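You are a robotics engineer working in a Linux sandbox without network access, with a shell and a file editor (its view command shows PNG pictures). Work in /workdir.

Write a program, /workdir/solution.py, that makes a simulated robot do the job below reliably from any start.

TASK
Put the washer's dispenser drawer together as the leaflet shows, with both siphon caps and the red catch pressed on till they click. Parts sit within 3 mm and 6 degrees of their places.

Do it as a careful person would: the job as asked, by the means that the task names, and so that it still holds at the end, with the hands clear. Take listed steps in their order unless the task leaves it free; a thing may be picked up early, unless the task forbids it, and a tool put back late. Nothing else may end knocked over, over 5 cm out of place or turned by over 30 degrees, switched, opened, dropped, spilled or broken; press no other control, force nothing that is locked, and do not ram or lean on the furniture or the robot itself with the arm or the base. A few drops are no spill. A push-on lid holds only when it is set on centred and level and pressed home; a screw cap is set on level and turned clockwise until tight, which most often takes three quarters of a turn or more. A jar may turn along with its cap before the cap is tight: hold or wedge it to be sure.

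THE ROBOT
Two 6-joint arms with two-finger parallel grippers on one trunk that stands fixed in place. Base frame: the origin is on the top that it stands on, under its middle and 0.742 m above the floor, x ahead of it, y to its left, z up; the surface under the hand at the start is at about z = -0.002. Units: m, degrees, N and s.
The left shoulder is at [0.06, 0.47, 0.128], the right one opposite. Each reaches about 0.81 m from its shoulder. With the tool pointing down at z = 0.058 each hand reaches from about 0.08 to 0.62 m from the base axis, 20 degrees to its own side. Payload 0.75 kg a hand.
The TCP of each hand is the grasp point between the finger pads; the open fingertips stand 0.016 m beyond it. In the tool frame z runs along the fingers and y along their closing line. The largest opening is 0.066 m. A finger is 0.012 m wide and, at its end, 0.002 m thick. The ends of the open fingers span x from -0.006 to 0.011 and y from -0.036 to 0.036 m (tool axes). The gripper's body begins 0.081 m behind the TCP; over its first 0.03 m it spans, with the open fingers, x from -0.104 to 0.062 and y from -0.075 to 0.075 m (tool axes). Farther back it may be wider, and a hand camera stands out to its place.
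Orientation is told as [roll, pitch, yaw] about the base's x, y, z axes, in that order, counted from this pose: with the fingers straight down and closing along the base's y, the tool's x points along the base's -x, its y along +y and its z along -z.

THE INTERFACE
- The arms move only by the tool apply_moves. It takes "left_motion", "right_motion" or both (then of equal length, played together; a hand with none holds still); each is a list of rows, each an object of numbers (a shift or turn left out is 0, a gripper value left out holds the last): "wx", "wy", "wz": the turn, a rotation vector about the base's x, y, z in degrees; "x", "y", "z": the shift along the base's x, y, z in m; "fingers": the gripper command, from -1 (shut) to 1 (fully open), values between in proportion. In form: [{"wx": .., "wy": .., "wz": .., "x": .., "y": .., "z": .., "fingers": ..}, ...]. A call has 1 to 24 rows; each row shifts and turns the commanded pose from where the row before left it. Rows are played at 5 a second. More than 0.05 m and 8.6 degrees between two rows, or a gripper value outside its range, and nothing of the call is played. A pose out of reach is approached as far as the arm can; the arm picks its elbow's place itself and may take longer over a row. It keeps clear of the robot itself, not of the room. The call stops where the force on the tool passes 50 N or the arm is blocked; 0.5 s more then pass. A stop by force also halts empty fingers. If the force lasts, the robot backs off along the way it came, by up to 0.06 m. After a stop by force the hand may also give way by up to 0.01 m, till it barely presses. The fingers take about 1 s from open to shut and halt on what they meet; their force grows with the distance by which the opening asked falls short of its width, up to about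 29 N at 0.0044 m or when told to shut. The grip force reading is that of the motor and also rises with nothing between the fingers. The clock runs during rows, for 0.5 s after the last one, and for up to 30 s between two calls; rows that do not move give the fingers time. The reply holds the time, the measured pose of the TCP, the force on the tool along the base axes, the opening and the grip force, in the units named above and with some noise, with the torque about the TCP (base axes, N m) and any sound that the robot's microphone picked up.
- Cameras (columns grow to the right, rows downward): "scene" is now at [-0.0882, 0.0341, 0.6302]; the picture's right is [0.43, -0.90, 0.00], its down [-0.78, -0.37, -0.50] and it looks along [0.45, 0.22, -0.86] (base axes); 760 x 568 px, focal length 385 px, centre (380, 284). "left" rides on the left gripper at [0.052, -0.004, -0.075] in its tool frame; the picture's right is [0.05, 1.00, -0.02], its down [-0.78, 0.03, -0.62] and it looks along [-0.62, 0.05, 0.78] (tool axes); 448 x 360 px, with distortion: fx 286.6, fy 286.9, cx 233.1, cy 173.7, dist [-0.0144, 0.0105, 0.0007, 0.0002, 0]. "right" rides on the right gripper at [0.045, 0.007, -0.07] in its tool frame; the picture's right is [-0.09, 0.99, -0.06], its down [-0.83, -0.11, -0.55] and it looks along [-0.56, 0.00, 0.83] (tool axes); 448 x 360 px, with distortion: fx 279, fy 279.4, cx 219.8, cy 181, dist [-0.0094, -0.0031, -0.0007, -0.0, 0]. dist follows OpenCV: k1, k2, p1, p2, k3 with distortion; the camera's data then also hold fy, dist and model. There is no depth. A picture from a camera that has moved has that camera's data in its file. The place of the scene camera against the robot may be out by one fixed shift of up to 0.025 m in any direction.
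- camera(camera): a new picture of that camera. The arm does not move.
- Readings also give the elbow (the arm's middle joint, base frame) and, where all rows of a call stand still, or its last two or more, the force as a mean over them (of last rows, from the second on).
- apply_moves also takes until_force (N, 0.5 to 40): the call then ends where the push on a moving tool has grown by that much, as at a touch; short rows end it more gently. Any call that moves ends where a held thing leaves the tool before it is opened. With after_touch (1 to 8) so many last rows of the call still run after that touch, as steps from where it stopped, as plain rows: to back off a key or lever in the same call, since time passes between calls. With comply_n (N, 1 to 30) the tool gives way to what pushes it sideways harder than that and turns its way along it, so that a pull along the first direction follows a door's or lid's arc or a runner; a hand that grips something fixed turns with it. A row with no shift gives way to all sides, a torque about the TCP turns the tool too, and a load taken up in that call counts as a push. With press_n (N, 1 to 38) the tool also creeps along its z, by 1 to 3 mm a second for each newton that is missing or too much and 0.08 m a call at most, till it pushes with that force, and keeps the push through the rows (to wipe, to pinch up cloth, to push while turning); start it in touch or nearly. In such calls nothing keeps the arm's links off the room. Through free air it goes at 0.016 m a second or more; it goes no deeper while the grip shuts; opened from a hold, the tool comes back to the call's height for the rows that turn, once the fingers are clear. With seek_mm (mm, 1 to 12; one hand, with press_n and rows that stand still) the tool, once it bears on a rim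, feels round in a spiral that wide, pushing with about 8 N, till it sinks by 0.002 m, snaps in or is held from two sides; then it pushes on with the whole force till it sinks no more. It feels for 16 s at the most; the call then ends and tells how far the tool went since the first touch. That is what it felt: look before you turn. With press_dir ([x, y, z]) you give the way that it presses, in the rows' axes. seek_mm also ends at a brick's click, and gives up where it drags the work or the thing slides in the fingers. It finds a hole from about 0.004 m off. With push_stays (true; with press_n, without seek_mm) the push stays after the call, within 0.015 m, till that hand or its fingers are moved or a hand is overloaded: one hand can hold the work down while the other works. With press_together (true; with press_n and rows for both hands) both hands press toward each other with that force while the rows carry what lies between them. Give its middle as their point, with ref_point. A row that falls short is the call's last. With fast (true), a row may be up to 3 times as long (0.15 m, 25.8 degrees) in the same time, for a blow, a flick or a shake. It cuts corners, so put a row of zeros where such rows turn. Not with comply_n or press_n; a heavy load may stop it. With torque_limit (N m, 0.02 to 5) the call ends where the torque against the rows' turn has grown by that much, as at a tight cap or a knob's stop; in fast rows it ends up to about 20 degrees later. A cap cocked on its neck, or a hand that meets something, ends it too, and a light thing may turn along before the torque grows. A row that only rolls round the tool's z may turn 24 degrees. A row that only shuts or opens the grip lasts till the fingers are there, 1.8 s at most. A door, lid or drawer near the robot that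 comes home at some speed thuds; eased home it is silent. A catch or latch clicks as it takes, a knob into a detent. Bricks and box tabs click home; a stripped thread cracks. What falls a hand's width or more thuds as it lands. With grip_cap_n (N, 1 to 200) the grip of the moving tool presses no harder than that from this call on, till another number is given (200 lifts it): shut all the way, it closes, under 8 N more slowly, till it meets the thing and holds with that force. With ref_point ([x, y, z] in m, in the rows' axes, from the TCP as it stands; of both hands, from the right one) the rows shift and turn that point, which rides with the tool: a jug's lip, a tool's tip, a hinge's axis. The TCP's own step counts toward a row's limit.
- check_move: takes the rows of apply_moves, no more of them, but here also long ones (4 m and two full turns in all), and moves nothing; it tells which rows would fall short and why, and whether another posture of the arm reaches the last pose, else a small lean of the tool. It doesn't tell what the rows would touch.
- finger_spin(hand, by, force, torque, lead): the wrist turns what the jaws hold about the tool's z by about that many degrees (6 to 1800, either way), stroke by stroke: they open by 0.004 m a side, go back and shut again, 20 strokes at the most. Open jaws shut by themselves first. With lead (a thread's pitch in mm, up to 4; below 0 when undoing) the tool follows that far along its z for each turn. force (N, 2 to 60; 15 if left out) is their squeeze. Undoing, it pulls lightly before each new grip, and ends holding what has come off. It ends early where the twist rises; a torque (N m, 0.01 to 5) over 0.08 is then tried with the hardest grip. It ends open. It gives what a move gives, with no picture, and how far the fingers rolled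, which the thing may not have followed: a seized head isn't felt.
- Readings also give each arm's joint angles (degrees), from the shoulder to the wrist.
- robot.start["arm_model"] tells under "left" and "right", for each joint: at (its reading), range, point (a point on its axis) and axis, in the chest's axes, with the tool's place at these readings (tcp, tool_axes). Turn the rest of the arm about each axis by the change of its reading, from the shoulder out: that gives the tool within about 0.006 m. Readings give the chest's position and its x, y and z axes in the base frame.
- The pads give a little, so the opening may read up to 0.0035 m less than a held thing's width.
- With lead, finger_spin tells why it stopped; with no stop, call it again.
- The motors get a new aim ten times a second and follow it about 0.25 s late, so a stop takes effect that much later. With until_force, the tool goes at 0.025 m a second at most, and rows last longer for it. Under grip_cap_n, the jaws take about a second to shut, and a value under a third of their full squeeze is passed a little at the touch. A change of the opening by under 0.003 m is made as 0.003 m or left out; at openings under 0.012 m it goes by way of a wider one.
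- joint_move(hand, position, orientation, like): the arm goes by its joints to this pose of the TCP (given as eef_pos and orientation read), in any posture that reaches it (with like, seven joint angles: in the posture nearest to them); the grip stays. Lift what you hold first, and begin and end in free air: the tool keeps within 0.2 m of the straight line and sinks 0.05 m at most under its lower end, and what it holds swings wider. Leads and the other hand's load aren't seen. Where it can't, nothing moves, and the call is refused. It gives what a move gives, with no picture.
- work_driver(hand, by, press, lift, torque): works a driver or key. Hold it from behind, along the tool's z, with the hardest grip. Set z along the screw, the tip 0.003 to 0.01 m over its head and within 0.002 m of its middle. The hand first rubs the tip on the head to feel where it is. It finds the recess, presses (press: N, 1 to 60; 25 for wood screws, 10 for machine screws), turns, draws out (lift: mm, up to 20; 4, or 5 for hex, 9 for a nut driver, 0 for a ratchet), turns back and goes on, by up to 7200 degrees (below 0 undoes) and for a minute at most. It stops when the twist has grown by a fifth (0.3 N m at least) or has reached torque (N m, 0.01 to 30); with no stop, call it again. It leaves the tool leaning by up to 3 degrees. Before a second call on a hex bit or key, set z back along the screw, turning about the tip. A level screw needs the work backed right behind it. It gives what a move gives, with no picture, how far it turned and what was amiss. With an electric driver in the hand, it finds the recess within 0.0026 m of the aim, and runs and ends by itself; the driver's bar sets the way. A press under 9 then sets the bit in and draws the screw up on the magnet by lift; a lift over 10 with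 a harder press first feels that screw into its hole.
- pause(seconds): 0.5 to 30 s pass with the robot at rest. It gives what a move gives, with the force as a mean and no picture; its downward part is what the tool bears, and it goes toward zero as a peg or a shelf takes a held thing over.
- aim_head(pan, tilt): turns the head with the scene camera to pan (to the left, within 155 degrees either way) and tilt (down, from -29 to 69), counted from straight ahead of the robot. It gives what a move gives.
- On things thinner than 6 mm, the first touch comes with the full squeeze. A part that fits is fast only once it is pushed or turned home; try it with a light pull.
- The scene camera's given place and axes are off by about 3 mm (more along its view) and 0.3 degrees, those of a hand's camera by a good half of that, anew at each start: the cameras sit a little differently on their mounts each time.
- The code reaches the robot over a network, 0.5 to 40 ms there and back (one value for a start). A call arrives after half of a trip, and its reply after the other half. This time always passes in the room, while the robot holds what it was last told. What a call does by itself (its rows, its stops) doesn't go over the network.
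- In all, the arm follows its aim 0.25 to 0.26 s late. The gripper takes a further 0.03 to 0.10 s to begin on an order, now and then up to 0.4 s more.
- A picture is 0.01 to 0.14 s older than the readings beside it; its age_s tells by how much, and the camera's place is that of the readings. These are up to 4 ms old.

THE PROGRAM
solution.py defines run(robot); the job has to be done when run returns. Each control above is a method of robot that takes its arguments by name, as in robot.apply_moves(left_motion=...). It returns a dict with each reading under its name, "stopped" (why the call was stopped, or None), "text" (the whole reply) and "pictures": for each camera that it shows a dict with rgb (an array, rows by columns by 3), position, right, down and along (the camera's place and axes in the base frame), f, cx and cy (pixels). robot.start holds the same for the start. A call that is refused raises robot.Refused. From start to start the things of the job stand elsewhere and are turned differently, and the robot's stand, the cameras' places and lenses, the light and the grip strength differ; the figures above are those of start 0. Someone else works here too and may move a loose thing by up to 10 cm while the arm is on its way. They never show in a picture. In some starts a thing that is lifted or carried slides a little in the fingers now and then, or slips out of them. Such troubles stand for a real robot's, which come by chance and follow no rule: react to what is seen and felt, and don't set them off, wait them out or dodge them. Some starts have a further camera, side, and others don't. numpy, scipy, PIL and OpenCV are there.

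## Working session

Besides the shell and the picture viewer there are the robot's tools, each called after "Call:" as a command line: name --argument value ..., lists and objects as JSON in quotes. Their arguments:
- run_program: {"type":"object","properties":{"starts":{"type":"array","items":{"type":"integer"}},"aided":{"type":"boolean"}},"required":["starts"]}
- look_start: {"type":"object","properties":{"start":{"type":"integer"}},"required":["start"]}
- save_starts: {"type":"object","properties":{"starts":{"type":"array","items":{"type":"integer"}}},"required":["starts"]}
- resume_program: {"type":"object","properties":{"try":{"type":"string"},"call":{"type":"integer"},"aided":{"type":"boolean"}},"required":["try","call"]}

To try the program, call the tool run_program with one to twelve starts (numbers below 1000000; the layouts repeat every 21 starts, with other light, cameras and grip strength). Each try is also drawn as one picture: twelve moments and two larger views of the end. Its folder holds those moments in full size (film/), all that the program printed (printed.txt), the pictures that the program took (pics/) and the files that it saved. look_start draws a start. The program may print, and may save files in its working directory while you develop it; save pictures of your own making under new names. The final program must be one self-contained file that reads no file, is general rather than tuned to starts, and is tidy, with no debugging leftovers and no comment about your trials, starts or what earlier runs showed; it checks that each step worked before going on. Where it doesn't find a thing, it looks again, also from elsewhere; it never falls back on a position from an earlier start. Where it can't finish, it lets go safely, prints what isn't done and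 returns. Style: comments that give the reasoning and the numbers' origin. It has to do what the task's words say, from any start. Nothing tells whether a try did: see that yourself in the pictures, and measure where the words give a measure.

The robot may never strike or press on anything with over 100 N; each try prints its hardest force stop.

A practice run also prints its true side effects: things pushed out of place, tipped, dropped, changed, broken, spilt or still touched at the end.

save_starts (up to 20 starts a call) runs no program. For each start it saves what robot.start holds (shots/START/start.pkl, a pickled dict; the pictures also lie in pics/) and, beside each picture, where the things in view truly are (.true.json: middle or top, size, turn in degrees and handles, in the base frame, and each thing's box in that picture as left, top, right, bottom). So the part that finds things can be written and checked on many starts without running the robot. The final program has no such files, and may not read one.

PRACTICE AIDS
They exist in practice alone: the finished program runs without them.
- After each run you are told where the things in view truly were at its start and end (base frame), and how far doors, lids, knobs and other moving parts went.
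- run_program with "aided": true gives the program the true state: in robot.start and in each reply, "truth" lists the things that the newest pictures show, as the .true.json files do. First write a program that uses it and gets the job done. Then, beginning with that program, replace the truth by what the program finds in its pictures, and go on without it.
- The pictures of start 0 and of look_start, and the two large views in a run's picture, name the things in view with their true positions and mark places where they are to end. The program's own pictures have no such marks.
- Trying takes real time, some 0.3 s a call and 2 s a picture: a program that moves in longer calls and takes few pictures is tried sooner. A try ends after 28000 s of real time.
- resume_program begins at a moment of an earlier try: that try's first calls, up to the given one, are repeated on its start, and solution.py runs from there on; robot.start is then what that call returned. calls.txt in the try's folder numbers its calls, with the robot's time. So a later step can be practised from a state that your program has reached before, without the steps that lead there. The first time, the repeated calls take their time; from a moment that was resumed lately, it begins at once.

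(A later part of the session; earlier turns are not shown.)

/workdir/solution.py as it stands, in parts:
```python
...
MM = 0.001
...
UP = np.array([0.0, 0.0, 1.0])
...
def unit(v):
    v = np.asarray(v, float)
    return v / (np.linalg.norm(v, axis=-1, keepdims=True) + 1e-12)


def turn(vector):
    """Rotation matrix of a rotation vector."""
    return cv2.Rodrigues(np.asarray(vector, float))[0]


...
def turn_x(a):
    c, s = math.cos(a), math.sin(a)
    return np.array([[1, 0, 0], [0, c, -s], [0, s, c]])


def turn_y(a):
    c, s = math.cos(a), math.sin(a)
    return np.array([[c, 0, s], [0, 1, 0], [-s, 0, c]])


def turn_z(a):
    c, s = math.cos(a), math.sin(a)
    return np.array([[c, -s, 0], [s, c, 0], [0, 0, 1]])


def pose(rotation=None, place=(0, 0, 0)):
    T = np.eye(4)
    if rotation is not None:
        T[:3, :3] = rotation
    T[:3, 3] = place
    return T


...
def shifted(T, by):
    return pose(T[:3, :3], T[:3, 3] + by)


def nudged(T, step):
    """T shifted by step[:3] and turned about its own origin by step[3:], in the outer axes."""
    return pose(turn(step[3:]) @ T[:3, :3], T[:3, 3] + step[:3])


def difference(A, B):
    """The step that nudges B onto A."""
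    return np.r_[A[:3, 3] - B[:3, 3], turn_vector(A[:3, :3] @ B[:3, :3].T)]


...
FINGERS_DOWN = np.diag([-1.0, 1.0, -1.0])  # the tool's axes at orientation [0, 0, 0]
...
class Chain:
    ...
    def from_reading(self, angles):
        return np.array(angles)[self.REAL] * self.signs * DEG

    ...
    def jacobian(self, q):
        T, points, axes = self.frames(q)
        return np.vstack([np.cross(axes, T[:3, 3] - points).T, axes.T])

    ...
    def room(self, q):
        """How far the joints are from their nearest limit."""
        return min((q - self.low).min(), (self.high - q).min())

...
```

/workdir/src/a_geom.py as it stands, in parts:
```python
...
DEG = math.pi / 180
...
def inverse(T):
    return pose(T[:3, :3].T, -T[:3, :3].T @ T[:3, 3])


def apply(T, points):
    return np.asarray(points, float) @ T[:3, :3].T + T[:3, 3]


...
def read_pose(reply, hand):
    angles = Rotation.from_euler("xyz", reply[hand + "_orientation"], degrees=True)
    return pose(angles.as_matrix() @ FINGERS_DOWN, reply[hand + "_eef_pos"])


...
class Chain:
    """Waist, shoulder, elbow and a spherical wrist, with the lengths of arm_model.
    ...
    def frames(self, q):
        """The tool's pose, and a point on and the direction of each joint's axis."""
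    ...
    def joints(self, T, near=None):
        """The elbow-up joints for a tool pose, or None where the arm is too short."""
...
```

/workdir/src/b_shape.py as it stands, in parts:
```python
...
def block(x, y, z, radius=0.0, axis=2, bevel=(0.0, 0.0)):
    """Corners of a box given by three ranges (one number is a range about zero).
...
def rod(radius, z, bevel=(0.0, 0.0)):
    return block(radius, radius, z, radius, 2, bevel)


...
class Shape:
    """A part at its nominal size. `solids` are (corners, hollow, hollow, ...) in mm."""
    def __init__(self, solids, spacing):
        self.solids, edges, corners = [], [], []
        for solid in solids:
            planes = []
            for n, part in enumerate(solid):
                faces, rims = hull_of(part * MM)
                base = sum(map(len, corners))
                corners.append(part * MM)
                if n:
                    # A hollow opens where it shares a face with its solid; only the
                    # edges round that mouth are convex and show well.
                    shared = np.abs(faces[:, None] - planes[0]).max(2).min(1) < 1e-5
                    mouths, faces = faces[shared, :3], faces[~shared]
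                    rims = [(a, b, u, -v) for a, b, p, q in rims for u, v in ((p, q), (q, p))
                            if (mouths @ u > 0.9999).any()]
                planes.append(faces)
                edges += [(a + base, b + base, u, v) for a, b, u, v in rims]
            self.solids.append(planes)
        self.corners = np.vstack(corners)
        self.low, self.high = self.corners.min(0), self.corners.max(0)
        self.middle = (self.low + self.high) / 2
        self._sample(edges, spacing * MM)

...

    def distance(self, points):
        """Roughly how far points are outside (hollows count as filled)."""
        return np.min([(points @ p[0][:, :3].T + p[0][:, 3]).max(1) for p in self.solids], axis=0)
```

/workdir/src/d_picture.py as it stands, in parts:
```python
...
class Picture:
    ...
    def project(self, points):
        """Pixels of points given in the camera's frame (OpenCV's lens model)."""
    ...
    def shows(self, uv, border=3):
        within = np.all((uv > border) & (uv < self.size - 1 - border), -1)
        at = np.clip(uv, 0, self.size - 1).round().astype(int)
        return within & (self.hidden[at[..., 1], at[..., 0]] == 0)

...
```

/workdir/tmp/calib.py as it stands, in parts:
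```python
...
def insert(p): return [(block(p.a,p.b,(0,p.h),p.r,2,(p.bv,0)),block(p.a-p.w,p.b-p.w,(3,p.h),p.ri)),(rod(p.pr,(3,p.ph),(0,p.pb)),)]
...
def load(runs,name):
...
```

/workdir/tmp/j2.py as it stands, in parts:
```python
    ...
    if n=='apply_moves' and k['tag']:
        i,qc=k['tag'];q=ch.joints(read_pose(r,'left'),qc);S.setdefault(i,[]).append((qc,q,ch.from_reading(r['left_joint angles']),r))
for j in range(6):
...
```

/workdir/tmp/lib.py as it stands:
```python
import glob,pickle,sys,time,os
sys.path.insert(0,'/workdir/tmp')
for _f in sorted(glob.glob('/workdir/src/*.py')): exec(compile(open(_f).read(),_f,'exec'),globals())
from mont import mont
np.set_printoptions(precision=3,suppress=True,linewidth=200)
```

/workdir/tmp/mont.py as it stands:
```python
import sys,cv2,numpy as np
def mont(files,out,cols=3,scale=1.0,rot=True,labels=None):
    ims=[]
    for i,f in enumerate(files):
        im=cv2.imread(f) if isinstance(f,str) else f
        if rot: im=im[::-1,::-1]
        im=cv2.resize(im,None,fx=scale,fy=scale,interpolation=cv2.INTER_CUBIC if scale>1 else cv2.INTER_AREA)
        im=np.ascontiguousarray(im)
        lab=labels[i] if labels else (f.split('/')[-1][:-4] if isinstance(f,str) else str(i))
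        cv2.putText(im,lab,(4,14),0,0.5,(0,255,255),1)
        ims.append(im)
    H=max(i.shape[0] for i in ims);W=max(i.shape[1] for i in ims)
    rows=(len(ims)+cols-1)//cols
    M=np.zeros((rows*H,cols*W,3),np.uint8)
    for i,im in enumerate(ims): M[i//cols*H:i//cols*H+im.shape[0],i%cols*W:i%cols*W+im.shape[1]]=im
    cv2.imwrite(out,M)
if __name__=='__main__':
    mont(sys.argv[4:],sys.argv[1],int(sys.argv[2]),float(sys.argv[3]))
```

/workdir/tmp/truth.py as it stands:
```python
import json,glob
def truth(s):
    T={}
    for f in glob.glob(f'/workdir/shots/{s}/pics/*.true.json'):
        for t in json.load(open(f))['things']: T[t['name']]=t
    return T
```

View /workdir/tmp/a.png

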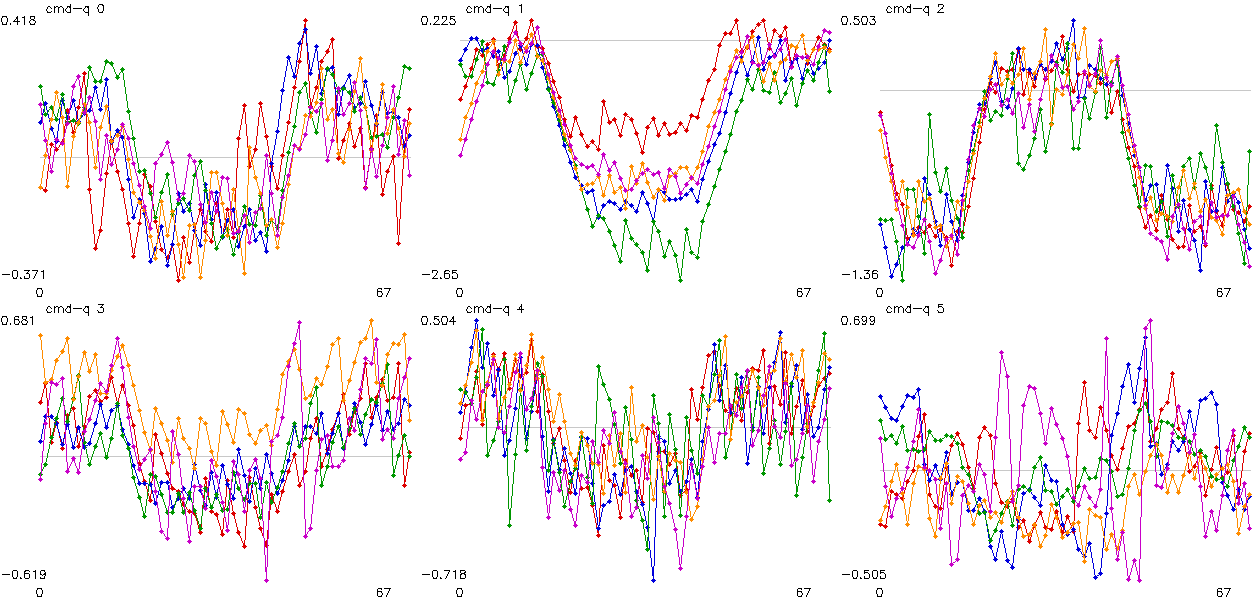

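```bash
cd /workdir && export OMP_NUM_THREADS=1 OPENBLAS_NUM_THREADS=1 && cat > tmp/j3.py <<'E'
from lib import *
def G(ch,q):
    T,P,A=ch.frames(q);g=np.array([0,0,-9.8])
    V=[(1,(P[2]-P[1])*1.9),(2,(P[3]-P[2])*1.2),(5,T[:3,2]*.056)]
    return np.array([sum(np.cross(v,g)@A[j]*(j<=l) for l,v in V) for j in range(6)])
for s,segs in ((9,range(5)),(20,(0,3,4)),(41,(0,3))):
    L=pickle.load(open(f'runs/007_start{s}/log.pkl','rb'));ch=Chain(L[0][2],'left');S={}
    for n,k,r in L[1:]:
        if n=='apply_moves' and k['tag']:
            i,qc=k['tag'];q=ch.joints(read_pose(r,'left'),qc);S.setdefault(i,[]).append(np.r_[(qc-q)/DEG,G(ch,q),r['left_force']])
    for i in segs:
        a=np.array(S[i]);p=np.vstack([a[8:16],a[58:]]).mean(0);m=a[31:44].mean(0)
        print(s,i,'mid',((p+m)/2)[:6].round(2),'half',abs((p-m)/2)[:6].round(2),'G',p[7:11].round(2),'F',p[12:].round(0),m[12:].round(0))
print(ch.low/DEG,ch.high/DEG)
from truth import truth
for s in range(0,40,4):
    T=truth(s);k=T['dispenser drawer']['size'][1]/.187
    print(s,round(k,3),[(np.array(T[n]['size'])/k*1000).round(1).tolist() for n in('slotted block','liquid gate','release catch','bleach siphon cap','fascia panel') if n in T])
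E
python3 tmp/j3.py; (python3 tmp/calib.py drawer > tmp/o1.txt &  python3 tmp/calib.py insert,cap,catch,gate,fascia; wait; cat tmp/o1.txt) | sed 's/([0-9.]*)//g'
```

```text
9 0 mid [-0.04 -0.5  -0.43 -0.01  0.03  0.03] half [0.01 0.47 0.52 0.28 0.17 0.01] G [ 2.7   3.32 -0.01 -0.02] F [-4.  2. -2.] [ 4. -3.  1.]
9 1 mid [-0.02 -0.99 -0.35  0.03 -0.09 -0.09] half [0.15 0.77 0.52 0.14 0.19 0.12] G [ 5.9   3.4  -0.01 -0.02] F [-4.  6. -2.] [ 4. -7.  0.]
9 2 mid [-0.01 -1.35 -0.36 -0.03 -0.08  0.01] half [0.2  0.95 0.34 0.16 0.11 0.07] G [ 8.14  3.5  -0.01 -0.02] F [-4.  6. -1.] [ 6. -9. -0.]
9 3 mid [-0.02 -0.83 -0.38  0.3   0.04 -0.17] half [0.13 0.7  0.5  0.17 0.22 0.1 ] G [ 5.33  3.15 -0.31 -0.19] F [-3.  5. -1.] [ 3. -7. -0.]
9 4 mid [-0.05 -0.81 -0.46  0.1  -0.13 -0.07] half [0.1  0.73 0.55 0.24 0.17 0.07] G [ 4.92  3.57 -0.07  0.23] F [-3.  5. -2.] [ 4. -7.  0.]
20 0 mid [ 0.05 -0.5  -0.46 -0.07  0.02  0.13] half [0.05 0.47 0.48 0.16 0.15 0.01] G [ 2.7   3.32 -0.01 -0.02] F [-4.  2. -3.] [ 4. -3.  2.]
20 3 mid [-0.03 -0.83 -0.38  0.24  0.02 -0.12] half [0.15 0.72 0.4  0.21 0.23 0.02] G [ 5.33  3.15 -0.31 -0.19] F [-2.  6. -1.] [ 3. -7.  0.]
20 4 mid [ 0.02 -0.71 -0.6  -0.05 -0.12  0.  ] half [0.13 0.71 0.66 0.01 0.4  0.07] G [ 4.91  3.57 -0.07  0.23] F [-3.  5. -2.] [ 4. -7.  0.]
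41 0 mid [-0.04 -0.52 -0.43  0.03 -0.01 -0.08] half [0.03 0.5  0.57 0.15 0.27 0.04] G [ 2.7   3.32 -0.01 -0.02] F [-4.  3. -2.] [ 4. -3.  2.]
41 3 mid [ 0.01 -0.86 -0.34  0.24 -0.02 -0.1 ] half [0.15 0.68 0.49 0.14 0.29 0.07] G [ 5.33  3.15 -0.31 -0.19] F [-2.  5. -1.] [ 3. -7. -0.]
[-175. -104.    2. -175. -105. -175.] [175.  70. 178. 175. 126. 175.]
0 1.011 [[64.3, 7.9, 51.4], [27.7, 17.8, 21.8], [22.8, 22.8, 53.4], [149.4, 25.7, 69.3]]
4 0.979 [[89.9, 50.1, 20.4], [64.4, 8.2, 52.1], [27.6, 18.4, 21.5], [23.5, 23.5, 54.2], [150.2, 25.5, 68.5]]
8 1.016 [[90.5, 50.2, 19.7], [64.0, 7.9, 52.2], [27.6, 17.7, 21.7], [23.6, 23.6, 54.1], [150.6, 25.6, 68.9]]
12 1.032 [[90.1, 50.4, 20.3], [63.9, 7.8, 52.3], [28.1, 18.4, 22.3], [23.3, 23.3, 54.3], [150.2, 26.2, 68.8]]
16 0.995 [[64.3, 8.0, 52.3], [28.2, 18.1, 22.1], [23.1, 23.1, 54.3], [149.8, 26.1, 69.4]]
20 1.075 [[90.2, 50.2, 19.5], [64.2, 8.4, 52.1], [27.9, 17.7, 22.3], [23.3, 23.3, 54.0], [149.8, 26.0, 68.8]]
24 0.963 [[64.4, 8.3, 51.9], [28.0, 17.7, 21.8], [22.9, 22.9, 54.0], [149.6, 26.0, 68.6]]
28 1.032 [[63.9, 7.8, 52.3], [28.1, 18.4, 22.3], [23.3, 23.3, 54.3], [150.2, 26.2, 68.8]]
32 0.925 [[63.8, 7.6, 51.9], [28.1, 18.4, 21.6], [22.7, 22.7, 54.0], [150.2, 25.9, 69.2]]
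36 1.037 [[89.6, 50.1, 20.2], [63.6, 7.7, 52.1], [28.0, 18.3, 22.2], [23.1, 23.1, 54.0], [150.4, 26.0, 69.4]]
softener insert [0.744 0.75  0.862 0.895] a=26.25 r=6.00 w=3.21 ri=3.08 pr=4.76 ph=35.99 bv=2.60 pb=1.51
bleach insert [0.863 0.886 0.924 0.955] a=26.22 r=6.00 w=3.34 ri=2.91 pr=4.96 ph=36.62 bv=2.36 pb=2.23
softener siphon cap [0.854 0.861 0.889 0.908] r=8.97 zh=42.10 ri=6.00 R=12.29 bv=1.56
release catch [0.849 0.854 0.931 0.955] t=9.16 h=22.06 r=9.06 bv=1.73 w=4.92
liquid gate [0.666 0.692 0.751 0.823] t=1.64 h=31.73 a=13.96 tt=3.98 z0=26.90 bl=45.16 bw=25.21 bz=-4.14 b0=-1.20 s0=2.58 s1=14.16 bh=13.06
fascia panel [0.642 0.694 0.785 0.912] y0=-8.31 h=67.81 r=2.95 bv=0.26 b2=2.57 hw=38.65 hy=-13.21 h0=11.54 h1=16.36 cw=44.07 ch=46.05 ci=30.67 cz=45.82 cy=12.77
dispenser drawer [0.333 0.667 0.797 0.867] tf=3.05 b=64.10 h=35.88 xd=5.50 y1=1.93 y2=58.81 yg=23.46 xp=33.95 yp=75.45 zt=41.12 tw=37.74 th=50.06 w=3.35 yt=-93.54 tt=2.98 t0=8.24 pw=13.16 pt=8.06 zp=30.22 gw=8.70 gt=3.92 rs=4.23 rt=1.59 rh=35.91 rl=3.82 bv=1.28
```

```bash
cd /workdir && ls runs/002_start1/* shots/3/pics shots/17/pics; rm -f tmp/a.png; python3 - <<'E'
import sys;sys.path.insert(0,'tmp')
from lib import *
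ims=[]
for s in range(40):
    d=pickle.load(open(f'shots/{s}/start.pkl','rb'))
    for n in('scene','side'):
        if n not in d['pictures']: continue
        p=Picture(d['pictures'][n]);c=p.told[:3,3];X=apply(inverse(p.told),[[0,0,.1]]);uv=p.project(X)[0]
        if np.hypot(*c[:2])>.4 and p.shows(uv[None],30)[0]:
            z=p.focal[0]/X[0,2];k=900/z
            A=np.array([[k,0,150-k*uv[0]],[0,k,230-k*uv[1]]]);im=cv2.warpAffine(p.rgb[:,:,::-1],A,(300,380),flags=cv2.INTER_CUBIC)
            for h in(0,.05,.1,.2,.3):
                a=np.linspace(0,6.28,20);q=p.project(apply(inverse(p.told),np.c_[.05*np.cos(a),.05*np.sin(a),a*0+h]))@A[:,:2].T+A[:,2]
                for w in q: cv2.circle(im,tuple(w.astype(int).tolist()),1,(0,255,255))
            ims.append((z,im,'%d %s'%(s,c.round(1))))
ims.sort(key=lambda a:-a[0]);mont([a[1] for a in ims[:4]],'tmp/a.png',4,1,False,[a[2] for a in ims[:4]])
E
```

```text
runs/002_start1/pics:
000_left.json
000_left.png
000_right.json
000_right.png
000_scene.json
000_scene.png
000_side.json
000_side.png

shots/17/pics:
000_left.json
000_left.png
000_left.true.json
000_right.json
000_right.png
000_right.true.json
000_scene.json
000_scene.png
000_scene.true.json
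000_side.json
000_side.png
000_side.true.json

shots/3/pics:
000_left.json
000_left.png
000_left.true.json
000_right.json
000_right.png
000_right.true.json
000_scene.json
000_scene.png
000_scene.true.json
000_side.json
000_side.png
000_side.true.json
```

View /workdir/tmp/a.png

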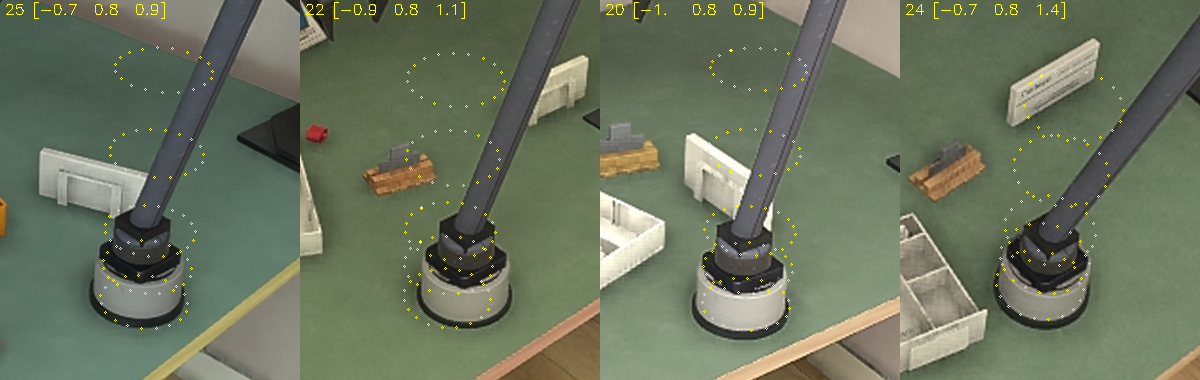

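```bash
cd /workdir && cat > src/c_models.py <<'E'


# ----------------------------------------------------------------------------------------
# The parts. Measures are millimetres at nominal size, read off the parts' edges in close
# pictures. Each frame has its origin in the middle of the part's foot and z up when fitted.
# ----------------------------------------------------------------------------------------

# Weights on red, green and blue that make a part of that colour brighter than its ground.
PAINTS = {
    "white": [(0.55, -0.1, 0.55)],
    "orange": [(1.0, -0.45, -0.35), (0.7, 0.0, -0.9)],
    "blue": [(-0.55, -0.25, 1.0), (-0.9, 0.0, 0.6)],
    "wood": [(1.0, -0.45, -0.35)],
    "grey": [(0.8, -1.6, 0.8), (-0.3, -0.3, -0.3), (-0.7, 0.0, 0.7)],
    "black": [(-0.2, -0.7, -0.2)],
}


class Model:
    """`lit` is how much the edges of top faces count; `fold` is the symmetry about z."""

    def __init__(self, solids, spacing, colour, lit, fold=1, rests=(np.eye(3),)):
        self.shape = Shape(solids, spacing)
        self.colour, self.paints, self.lit = colour, np.float32(PAINTS[colour]), lit
        self.twins = [pose(turn_z(2 * math.pi * k / fold)) for k in range(fold)]
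        self.rests = list(rests)

    def resting(self, rotation, place, floor, scale):
        """The pose with this rotation that has its middle over `place` and touches the floor."""
        low = (self.shape.corners @ rotation[2]).min() * scale
        middle = rotation @ self.shape.middle * scale
        return pose(rotation, [place[0] - middle[0], place[1] - middle[1], floor - low])


def drawer_model():
    bays = [((-60.8, 3.9), (-83.5, 90.3)), ((7.1, 60.8), (-83.5, 0.3)),
            ((7.1, 60.8), (3.6, 57.2)), ((7.1, 60.8), (60.5, 90.3))]
    tray = [block(64, (-86.5, 93.5), (0, 36), bevel=(1.3, 0))]
    tray += [block(x, y, (3, 36)) for x, y in bays]
    front = block(64, (-86.5, -83.5), (36, 56))
    plate = block(37.8, (-93.5, -90.5), (8, 50), 4, 1)
    neck = block(30, (-90.5, -86.5), (8, 46))
    post = block((20.9, 47.1), (67.5, 83.5), (3, 30), 7.8)
    tongue = block((25.3, 42.7), (71.6, 79.4), (30, 41), 3.7, 2, (0, 1))
    ribs = [block(x, y, (3, 36)) for x in ((-60.8, -57), (0, 3.9))
            for y in ((17.7, 20.9), (26.1, 29.3))]
    return Model([tray] + [[part] for part in [front, plate, neck, post, tongue] + ribs],
                 5, "white", 0.7)


def insert_model(half_length, colour, fold):
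    cup = [block(26.2, half_length, (0, 46), 6, 2, (2.5, 0)), block(23, half_length - 3.2, (3, 46), 3)]
    return Model([cup, [rod(4.9, (3, 36), (0, 1.8))]], 4, colour, 0.6, fold,
                 [np.eye(3), turn_x(90 * DEG), turn_y(90 * DEG), turn_x(180 * DEG)])


def cap_model(colour):
    # Lying, a cap leans by 4 degrees, because its head is thicker than its tube.
    return Model([[rod(9, (0, 42)), rod(6, (0, 30))], [rod(12, (42, 54), (0, 1.5))]],
                 3, colour, 0.15, 24, [turn_y(86 * DEG), np.eye(3), turn_x(180 * DEG)])


DRAWER = drawer_model()
SOFTENER_INSERT, BLEACH_INSERT = insert_model(41.2, "blue", 2), insert_model(26.2, "orange", 4)
SOFTENER_CAP, BLEACH_CAP = cap_model("blue"), cap_model("orange")
CATCH = Model([[block(14, 9.1, (0, 22), 9, 2, (0, 1.7)), block(9.1, 4.3, (0, 12), 4.2)]],
              2, "orange", 0.15, 2, [turn_x(90 * DEG), np.eye(3), turn_x(180 * DEG)])
GATE = Model([[block(32, 1.6, (0, 32))], [block(14, 4, (27, 52), 1.5, 2, (0, 1))]],
             3, "grey", 0.3, 2, [turn_x(87 * DEG)])
BLOCK = Model([[block(45, 25, (0, 5))], [block(45, (2.5, 14), (5, 19.5))],
               [block(45, (-14, -2.5), (5, 19.5))]], 4, "wood", 0.3, 2)
FASCIA = Model([[block(75, (-8.3, 5.6), (0, 68), 3, 2, (0, 2.5))],
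                [block(38.5, (-13.2, -8.3), (11.5, 16.5), 2.4, 0)],
                [block((30.7, 44), (5.6, 12.8), (0, 45))], [block((-44, -30.7), (5.6, 12.8), (0, 45))],
                [block(44, (5.6, 12.8), (45, 51))]],
               5, "white", 0.4, 1, [np.eye(3), turn_x(-90 * DEG), turn_x(95 * DEG)])

# A finger in the tool's frame with the jaws shut: a wedge that thins towards its tip.
FINGER_END = np.array([(x, y, 16.5) for x in (-0.5, 9.5) for y in (0, 1.6)] + [
    (-19.4, 5.2, -35.5), (19.5, 5.2, -35.5), (-14, 18.7, -21.5), (16.9, 18.7, -21.5)]) * MM
FINGER_ROOT = np.vstack([block((-14, 17), (4, 19), (-62, -21.5)),
                         block((-19, 20), (5, 45), (-62, -50))]) * MM


def finger_solids(width, parts=(FINGER_END, FINGER_ROOT)):
    return [(part + [0, width / 2, 0]) * [1, side, 1] for side in (1, -1) for part in parts]


def fingertip_model(width):
    model = Model([[part / MM] for part in finger_solids(width, [FINGER_END])], 2, "black", 0.1)
    model.shape.length *= np.where(model.shape.points[:, 2] > -8 * MM, 1, 0.05)
    return model
E
cat > src/e_arm.py <<'E'


# ----------------------------------------------------------------------------------------
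# Driving a soft arm
# ----------------------------------------------------------------------------------------

class Trouble(Exception):
    """A step didn't go as planned; whoever catches this looks again and decides anew."""


OPEN = 0.066


class Arm:
    """One arm with its gripper and camera.

    `errors` is what the pictures have shown about it: six joint offsets, then shift and turn
    of its base, then shift and turn of its camera. Poses that go in and out are true poses.
    """

    # The motors act as springs (degrees per N m) and stick within a band (degrees) that
    # widens with the load on the shoulder and elbow gears. Measured with slow small steps.
    GIVE = np.array([0.17, 0.165, 0.125, 0.8, 0.5, 1.0]) * DEG
    STICK = np.array([0.17, 0.25, 0.28, 0.18, 0.21, 0.1]) * DEG
    STICK_BY_LOAD = np.array([0, 0.53, 0.53, 0, 0, 0])

    def __init__(self, robot, hand):
        start = robot.start
        self.robot, self.hand = robot, hand
        self.chain = Chain(start, hand)
        self.bracket = inverse(read_pose(start, hand)) @ Picture(start["pictures"][hand]).told
        self.errors = np.zeros(18)
        self.trim = np.zeros((2, 6))
        self.clicks = 0
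        self._read(start)
        self.command = self.chain.tool(self.q + self._lag(self.q, np.zeros(6)))

    def _read(self, reply):
        rough = self.chain.from_reading(reply[self.hand + "_joint angles"])
        fine = self.chain.joints(read_pose(reply, self.hand), rough)
        self.q = rough if fine is None or np.abs(fine - rough).max() > 3 * DEG else fine
        self.force = np.array(reply[self.hand + "_force"])
        self.width = reply[self.hand + "_width"]
        self.clicks += "click" in reply.get("text", "")

    def base(self):
        rotation, shoulder = turn(self.errors[9:12]), self.chain.shoulder
        return pose(rotation, shoulder + self.errors[6:9] - rotation @ shoulder)

    def mount(self):
        return nudged(self.bracket, self.errors[12:])

    def tool(self, q=None):
        return self.base() @ self.chain.tool((self.q if q is None else q) + self.errors[:6])

    def joints_for(self, T):
        q = self.chain.joints(inverse(self.base()) @ T)
        return None if q is None else q - self.errors[:6]

    def strain(self, q):
        """A posture's cost: a straight elbow or wrist and joints near a limit steer badly."""
        if q is None or self.chain.room(q) < 4 * DEG or q[2] < 22 * DEG or q[4] < 12 * DEG:
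            return math.inf
        slack = np.array([self.chain.room(q) / 20, (q[2] - 15 * DEG) / 45, q[4] / 40]) / DEG
        return 6 * np.sum(np.maximum(1 - slack, 0) ** 2)

    def _lag(self, q, way, push=0.0):
        """How far the command has to lead joints that move that way and push down so hard."""
        T, points, axes = self.chain.frames(q)
        # Weights (N) that act at the elbow, the wrist and the TCP stand for the links' masses.
        loads = [(2, points[2], 6.9), (3, points[3], 9.0), (6, T[:3, 3], 2.75 - push)]
        sag = np.zeros(6)
        for joints, point, weight in loads:
            sag[:joints] += weight * np.cross(point - points, axes)[:joints, 2] * self.GIVE[:joints]
        trim = self.trim.mean(0) + way * (self.trim[1] - self.trim[0]) / 2
        return way * (self.STICK + self.STICK_BY_LOAD * np.abs(sag)) - sag + trim

    def _play(self, rows):
        for first in range(0, len(rows), 24):
            try:
                reply = self.robot.apply_moves(**{self.hand + "_motion": rows[first:first + 24]})
            except self.robot.Refused as refusal:
                raise Trouble(str(refusal)) from refusal
            self._read(reply)
            for row in rows[first:first + 24]:
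                step = [row.get(key, 0) for key in ("x", "y", "z", "wx", "wy", "wz")]
                self.command = nudged(self.command, step * np.repeat([1, DEG], 3))
            if "commanded pose is now the measured" in reply["text"]:
                self.command = read_pose(reply, self.hand)
            if reply["stopped"]:
                raise Trouble(reply["stopped"])

    def _rows(self, aims):
        rows, at = [], self.command
        for aim in map(self.chain.tool, aims):
            step = difference(aim, at) / np.repeat([1, DEG], 3)
            n = int(max(np.linalg.norm(step[:3]) / 0.049, np.linalg.norm(step[3:]) / 8.5)) + 1
            rows += [dict(zip(("x", "y", "z", "wx", "wy", "wz"), (step / n).tolist()))] * n
            at = aim
        return rows

    def follow(self, path, free=True):
        """Go through these joint readings. In free air, learn from what is left over."""
        before = self.q
        ways = np.clip(np.diff([before] + list(path), axis=0) / (0.08 * DEG), -1, 1)
        # The first aim only takes up the slack, so that all joints set off together.
        aims = [before + self._lag(before, 0.7 * ways[0])]
        aims += [q + self._lag(q, way) for q, way in zip(path, ways)]
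        self._play(self._rows(aims + aims[-1:]))
        if free:
            short = np.clip(path[-1] - self.q, -0.8 * DEG, 0.8 * DEG)
            stuck = np.abs(self.q - before) < 0.03 * DEG
            short[stuck] += 0.15 * DEG * ways[-1, stuck]
            self.trim += 0.35 * short * [ways[-1] == -1, ways[-1] == 1]

    def line(self, T, step=0.015):
        """Joint readings along the straight way to T."""
        start = self.tool()
        way = difference(T, start)
        n = int(max(np.linalg.norm(way[:3]) / step, np.linalg.norm(way[3:]) / (4 * DEG))) + 1
        path = [self.joints_for(nudged(start, way * k / n)) for k in range(1, n + 1)]
        if any(q is None or self.chain.room(q) < 0 for q in path) \
                or np.abs(np.diff([self.q] + path, axis=0)).max() > 40 * DEG:
            raise Trouble("a pose is out of reach")
        return path

    def move(self, T, step=0.015, free=True):
        self.follow(self.line(T, step), free)

    def settle(self, T, point=(0, 0, 0), within=0.6 * MM, rounds=8):
        """Go to T and correct until that point of the tool is where it should be."""
        for _ in range(rounds):
            self.move(T, 0.01)
            miss = (apply(self.tool(), point) - apply(T, point)) * [1, 1, 0.6]
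            if np.linalg.norm(miss) < within and np.linalg.norm(difference(self.tool(), T)[3:]) < 0.7 * DEG:
                break

    def push(self, T, force):
        """Bear straight down from T with about that force."""
        q = self.joints_for(T)
        way = np.linalg.solve(self.chain.jacobian(q), [0, 0, -2 * MM, 0, 0, 0]) / (0.15 * DEG)
        self._play(self._rows([q + self._lag(q, np.clip(way, -1, 1), force)]))

    def fingers(self, width, rows=2):
        self._play([{"fingers": float(np.clip(2 * width / OPEN - 1, -1, 1))}] * rows)
E
cat > src/h_space.py <<'E'


# ----------------------------------------------------------------------------------------
# Free space and routes
# ----------------------------------------------------------------------------------------

def skin(corners, spacing):
    """Points along all the lines between a small solid's corners."""
    points = np.vstack([np.linspace(a, b, int(np.linalg.norm(b - a) / spacing) + 2)
                        for a, b in itertools.combinations(corners, 2)])
    kept = np.unique((points / spacing).round(), axis=0, return_index=True)[1]
    return np.vstack([corners, points[kept]])


FINGER_SKIN = np.vstack([skin(FINGER_END, 6 * MM), skin(FINGER_ROOT[8:], 15 * MM)])
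# The finger rail, the big camera on the -x side, and the gripper's motor up to the wrist.
BODY_SKIN = np.vstack([skin(block(*box) * MM, 18 * MM) for box in (
    (16, 75, (-100, -72)), ((-100, -50), 28, (-135, -96)), ((-60, 35), 35, (-230, -95)))])


def hand_points(arm, width):
    camera = block(10, 10, (-17, 3)) * MM + arm.bracket[:3, 3]
    return np.vstack(finger_solids(width, [FINGER_SKIN]) + [BODY_SKIN, camera])


class Space:
    """A height map of the table and what stands on it, but for the things `without`."""

    # The head's post leans back from the base frame's origin.
    POST_FOOT, POST_WAY, POST_RADIUS = np.array([0, 0, 0.12]), unit([-0.3, 0, 1]), 0.028

    def __init__(self, world, without=()):
        self.floor = world.table
        self.top = world.unknown_heights() + np.float32(world.table)
        stands = [((0, 0), 0.055, 0.075), ((0, 0), 0.037, 0.135)]
        stands += [(arm.chain.shoulder[:2], 0.065, 0.16) for arm in world.arms]
        for place, radius, height in stands:
            self._raise(rod(radius / MM, (0, height / MM)) * MM + np.r_[place, 0], [])
        for thing in world.things:
            if thing.pose is not None and thing.holder is None and thing not in without:
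                for solid in thing.model.shape.parts:
                    corners = [apply(thing.pose, part * world.scale) for part in solid]
                    self._raise(corners[0], corners[1:] if thing.pose[2, 2] > 0.99 else [])
        self._grown = {}

    def _raise(self, corners, hollows):
        layer = np.full_like(self.top, -1)
        for part, height in [(corners, corners[:, 2].max())] + [(h, h[:, 2].min()) for h in hollows]:
            cv2.fillConvexPoly(layer, cv2.convexHull(cells_of(part)), float(height))
        np.maximum(self.top, layer, self.top)

    def heights(self, points, margin):
        """The highest thing within `margin` of each point, seen from above."""
        if margin not in self._grown:
            disc = cv2.getStructuringElement(cv2.MORPH_ELLIPSE, (2 * round(margin / CELL) + 1,) * 2)
            self._grown[margin] = cv2.dilate(self.top, disc)
        cells = cells_of(points).clip(0, MAP_SIZE - 1)
        return self._grown[margin][cells[:, 1], cells[:, 0]]

    def gap(self, points, margin):
        """The least height of points over everything that is within `margin` beside them."""
        post = np.linalg.norm(np.cross(points - self.POST_FOOT, self.POST_WAY), axis=1).min()
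        return min((points[:, 2] - self.heights(points, margin)).min(), post - self.POST_RADIUS)


def joint_line(arm, a, b, step):
    """Joint readings from a to b, about `step` of the tool's way apart and slower at both ends."""
    poses = [arm.chain.tool(q) for q in np.linspace(a, b, 7)]
    ways = np.array([difference(T, U) for T, U in zip(poses[1:], poses)])
    rows = max(np.linalg.norm(ways[:, :3], axis=1).sum() / step,
               np.linalg.norm(ways[:, 3:], axis=1).sum() / (6 * DEG), np.abs(b - a).max() / (7 * DEG))
    t = np.linspace(0, 1, int(rows) + 3)[1:]
    return list(a + np.outer(t - 0.06 * np.sin(2 * math.pi * t), b - a))


def drawn_in(arm, q, rise, reach):
    """The posture with the wrist higher and at most `reach` from the shoulder."""
    T, points, _ = arm.chain.frames(q)
    wrist = points[3] + rise * UP - arm.chain.shoulder
    out = np.linalg.norm(wrist[:2])
    wrist[:2] *= min(1, math.sqrt(max(reach ** 2 - wrist[2] ** 2, 0.2 ** 2)) / out)
    result = arm.chain.joints(shifted(T, arm.chain.shoulder + wrist - points[3]), q)
    if result is None:
        return q
    return result if arm.strain(result) < 3 else np.r_[result[:3], q[3:]]


def route(arm, goal, space, points, step):
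    """The lowest of a few arched ways to `goal` that keeps these points of the tool clear."""
    def gap(q):
        return space.gap(apply(arm.tool(q), points), 16 * MM)

    wanted = min(22 * MM, gap(arm.q) - 2 * MM, gap(goal) - 2 * MM)
    best = (-math.inf, None)
    for rise, reach in [(0, 1), (0.04, 0.59), (0.1, 0.58), (0.1, 0.45), (0.2, 0.5), (0.12, 0.3)]:
        stops = [arm.q, goal]
        if rise:
            stops[1:1] = [drawn_in(arm, q, rise, reach) for q in stops]
        path = [q for a, b in zip(stops, stops[1:]) for q in joint_line(arm, a, b, step)]
        least = min(map(gap, path + list((np.array(path[1:]) + path[:-1]) / 2)))
        if least >= wanted:
            return path
        best = max(best, (least, path), key=lambda option: option[0])
    if best[0] < min(wanted, 0) - 0.01:
        raise Trouble("there is no clear way for the arm")
    return best[1]
E
python3 - <<'E'
import re
p='/workdir/src/b_shape.py';s=open(p).read()
s=s.replace("""        self.solids, edges, corners = [], [], []
""","""        self.parts = [[part * MM for part in solid] for solid in solids]
        self.solids, edges, corners = [], [], []
""")
s=s[:s.index("\n    def distance(self")]
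open(p,'w').write(s)
E
cat > exp/survey0.py <<'E'

import pickle
def run(robot):
    st=robot.start;LOG=[('start',st)]
    arms=[Arm(robot,h) for h in('left','right')]
    def snap(a,tag):
        r=robot.camera(camera=a.hand);LOG.append((tag,a.hand,a.width,r['pictures'][a.hand],r.get('truth')))
    def go(a,T):
        q=a.joints_for(T);a.follow(joint_line(a,a.q,q,.035));return q
    for a in arms:
        T=a.tool();T[2,3]=.33;a.move(T,.03)
    out=[]
    for a,sg in zip(arms,(1,-1)):
        home=a.q
        for i,(x,y,yaw,tilt) in enumerate([(.33,.5,20,20),(.36,.3,-40,15),(.36,.08,-30,15),(.16,.06,-100,20),(.12,.28,-120,25)] if sg>0 else [(.33,-.3,30,20),(.36,-.08,30,15),(.25,.1,70,10),(.12,-.17,115,20)]):
            R=turn_z(yaw*DEG)@FINGERS_DOWN@turn_y(tilt*DEG);M=a.bracket
            q=go(a,pose(R,np.array([x,y,0])-R@(M[:3,3]+M[:3,2]*.40)))
            snap(a,'survey')
            if i==1:
                for w in(.04,.02): a.fingers(w);snap(a,'fingers')
                a.fingers(OPEN)
            if i==2 and sg>0:
                rng=np.random.default_rng(0)
                for k in range(4):
                    T=shifted(a.tool(),rng.normal(0,.003,3));e=[]
                    for j in range(4): a.move(T);e.append('%.1f'%(np.linalg.norm(difference(a.tool(),T)[:3])*1e3))
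                    out.append(' '.join(e))
        a.follow(joint_line(a,a.q,home,.035))
    print(' | '.join(out))
    pickle.dump(LOG,open('log.pkl','wb'))
E
cat src/*.py exp/survey0.py > solution.py; python3 -c "
import time;t=time.time();import solution;print(time.time()-t,len(solution.FINGER_SKIN),len(solution.BODY_SKIN))"
```

```text
0.4108147621154785 122 306
```

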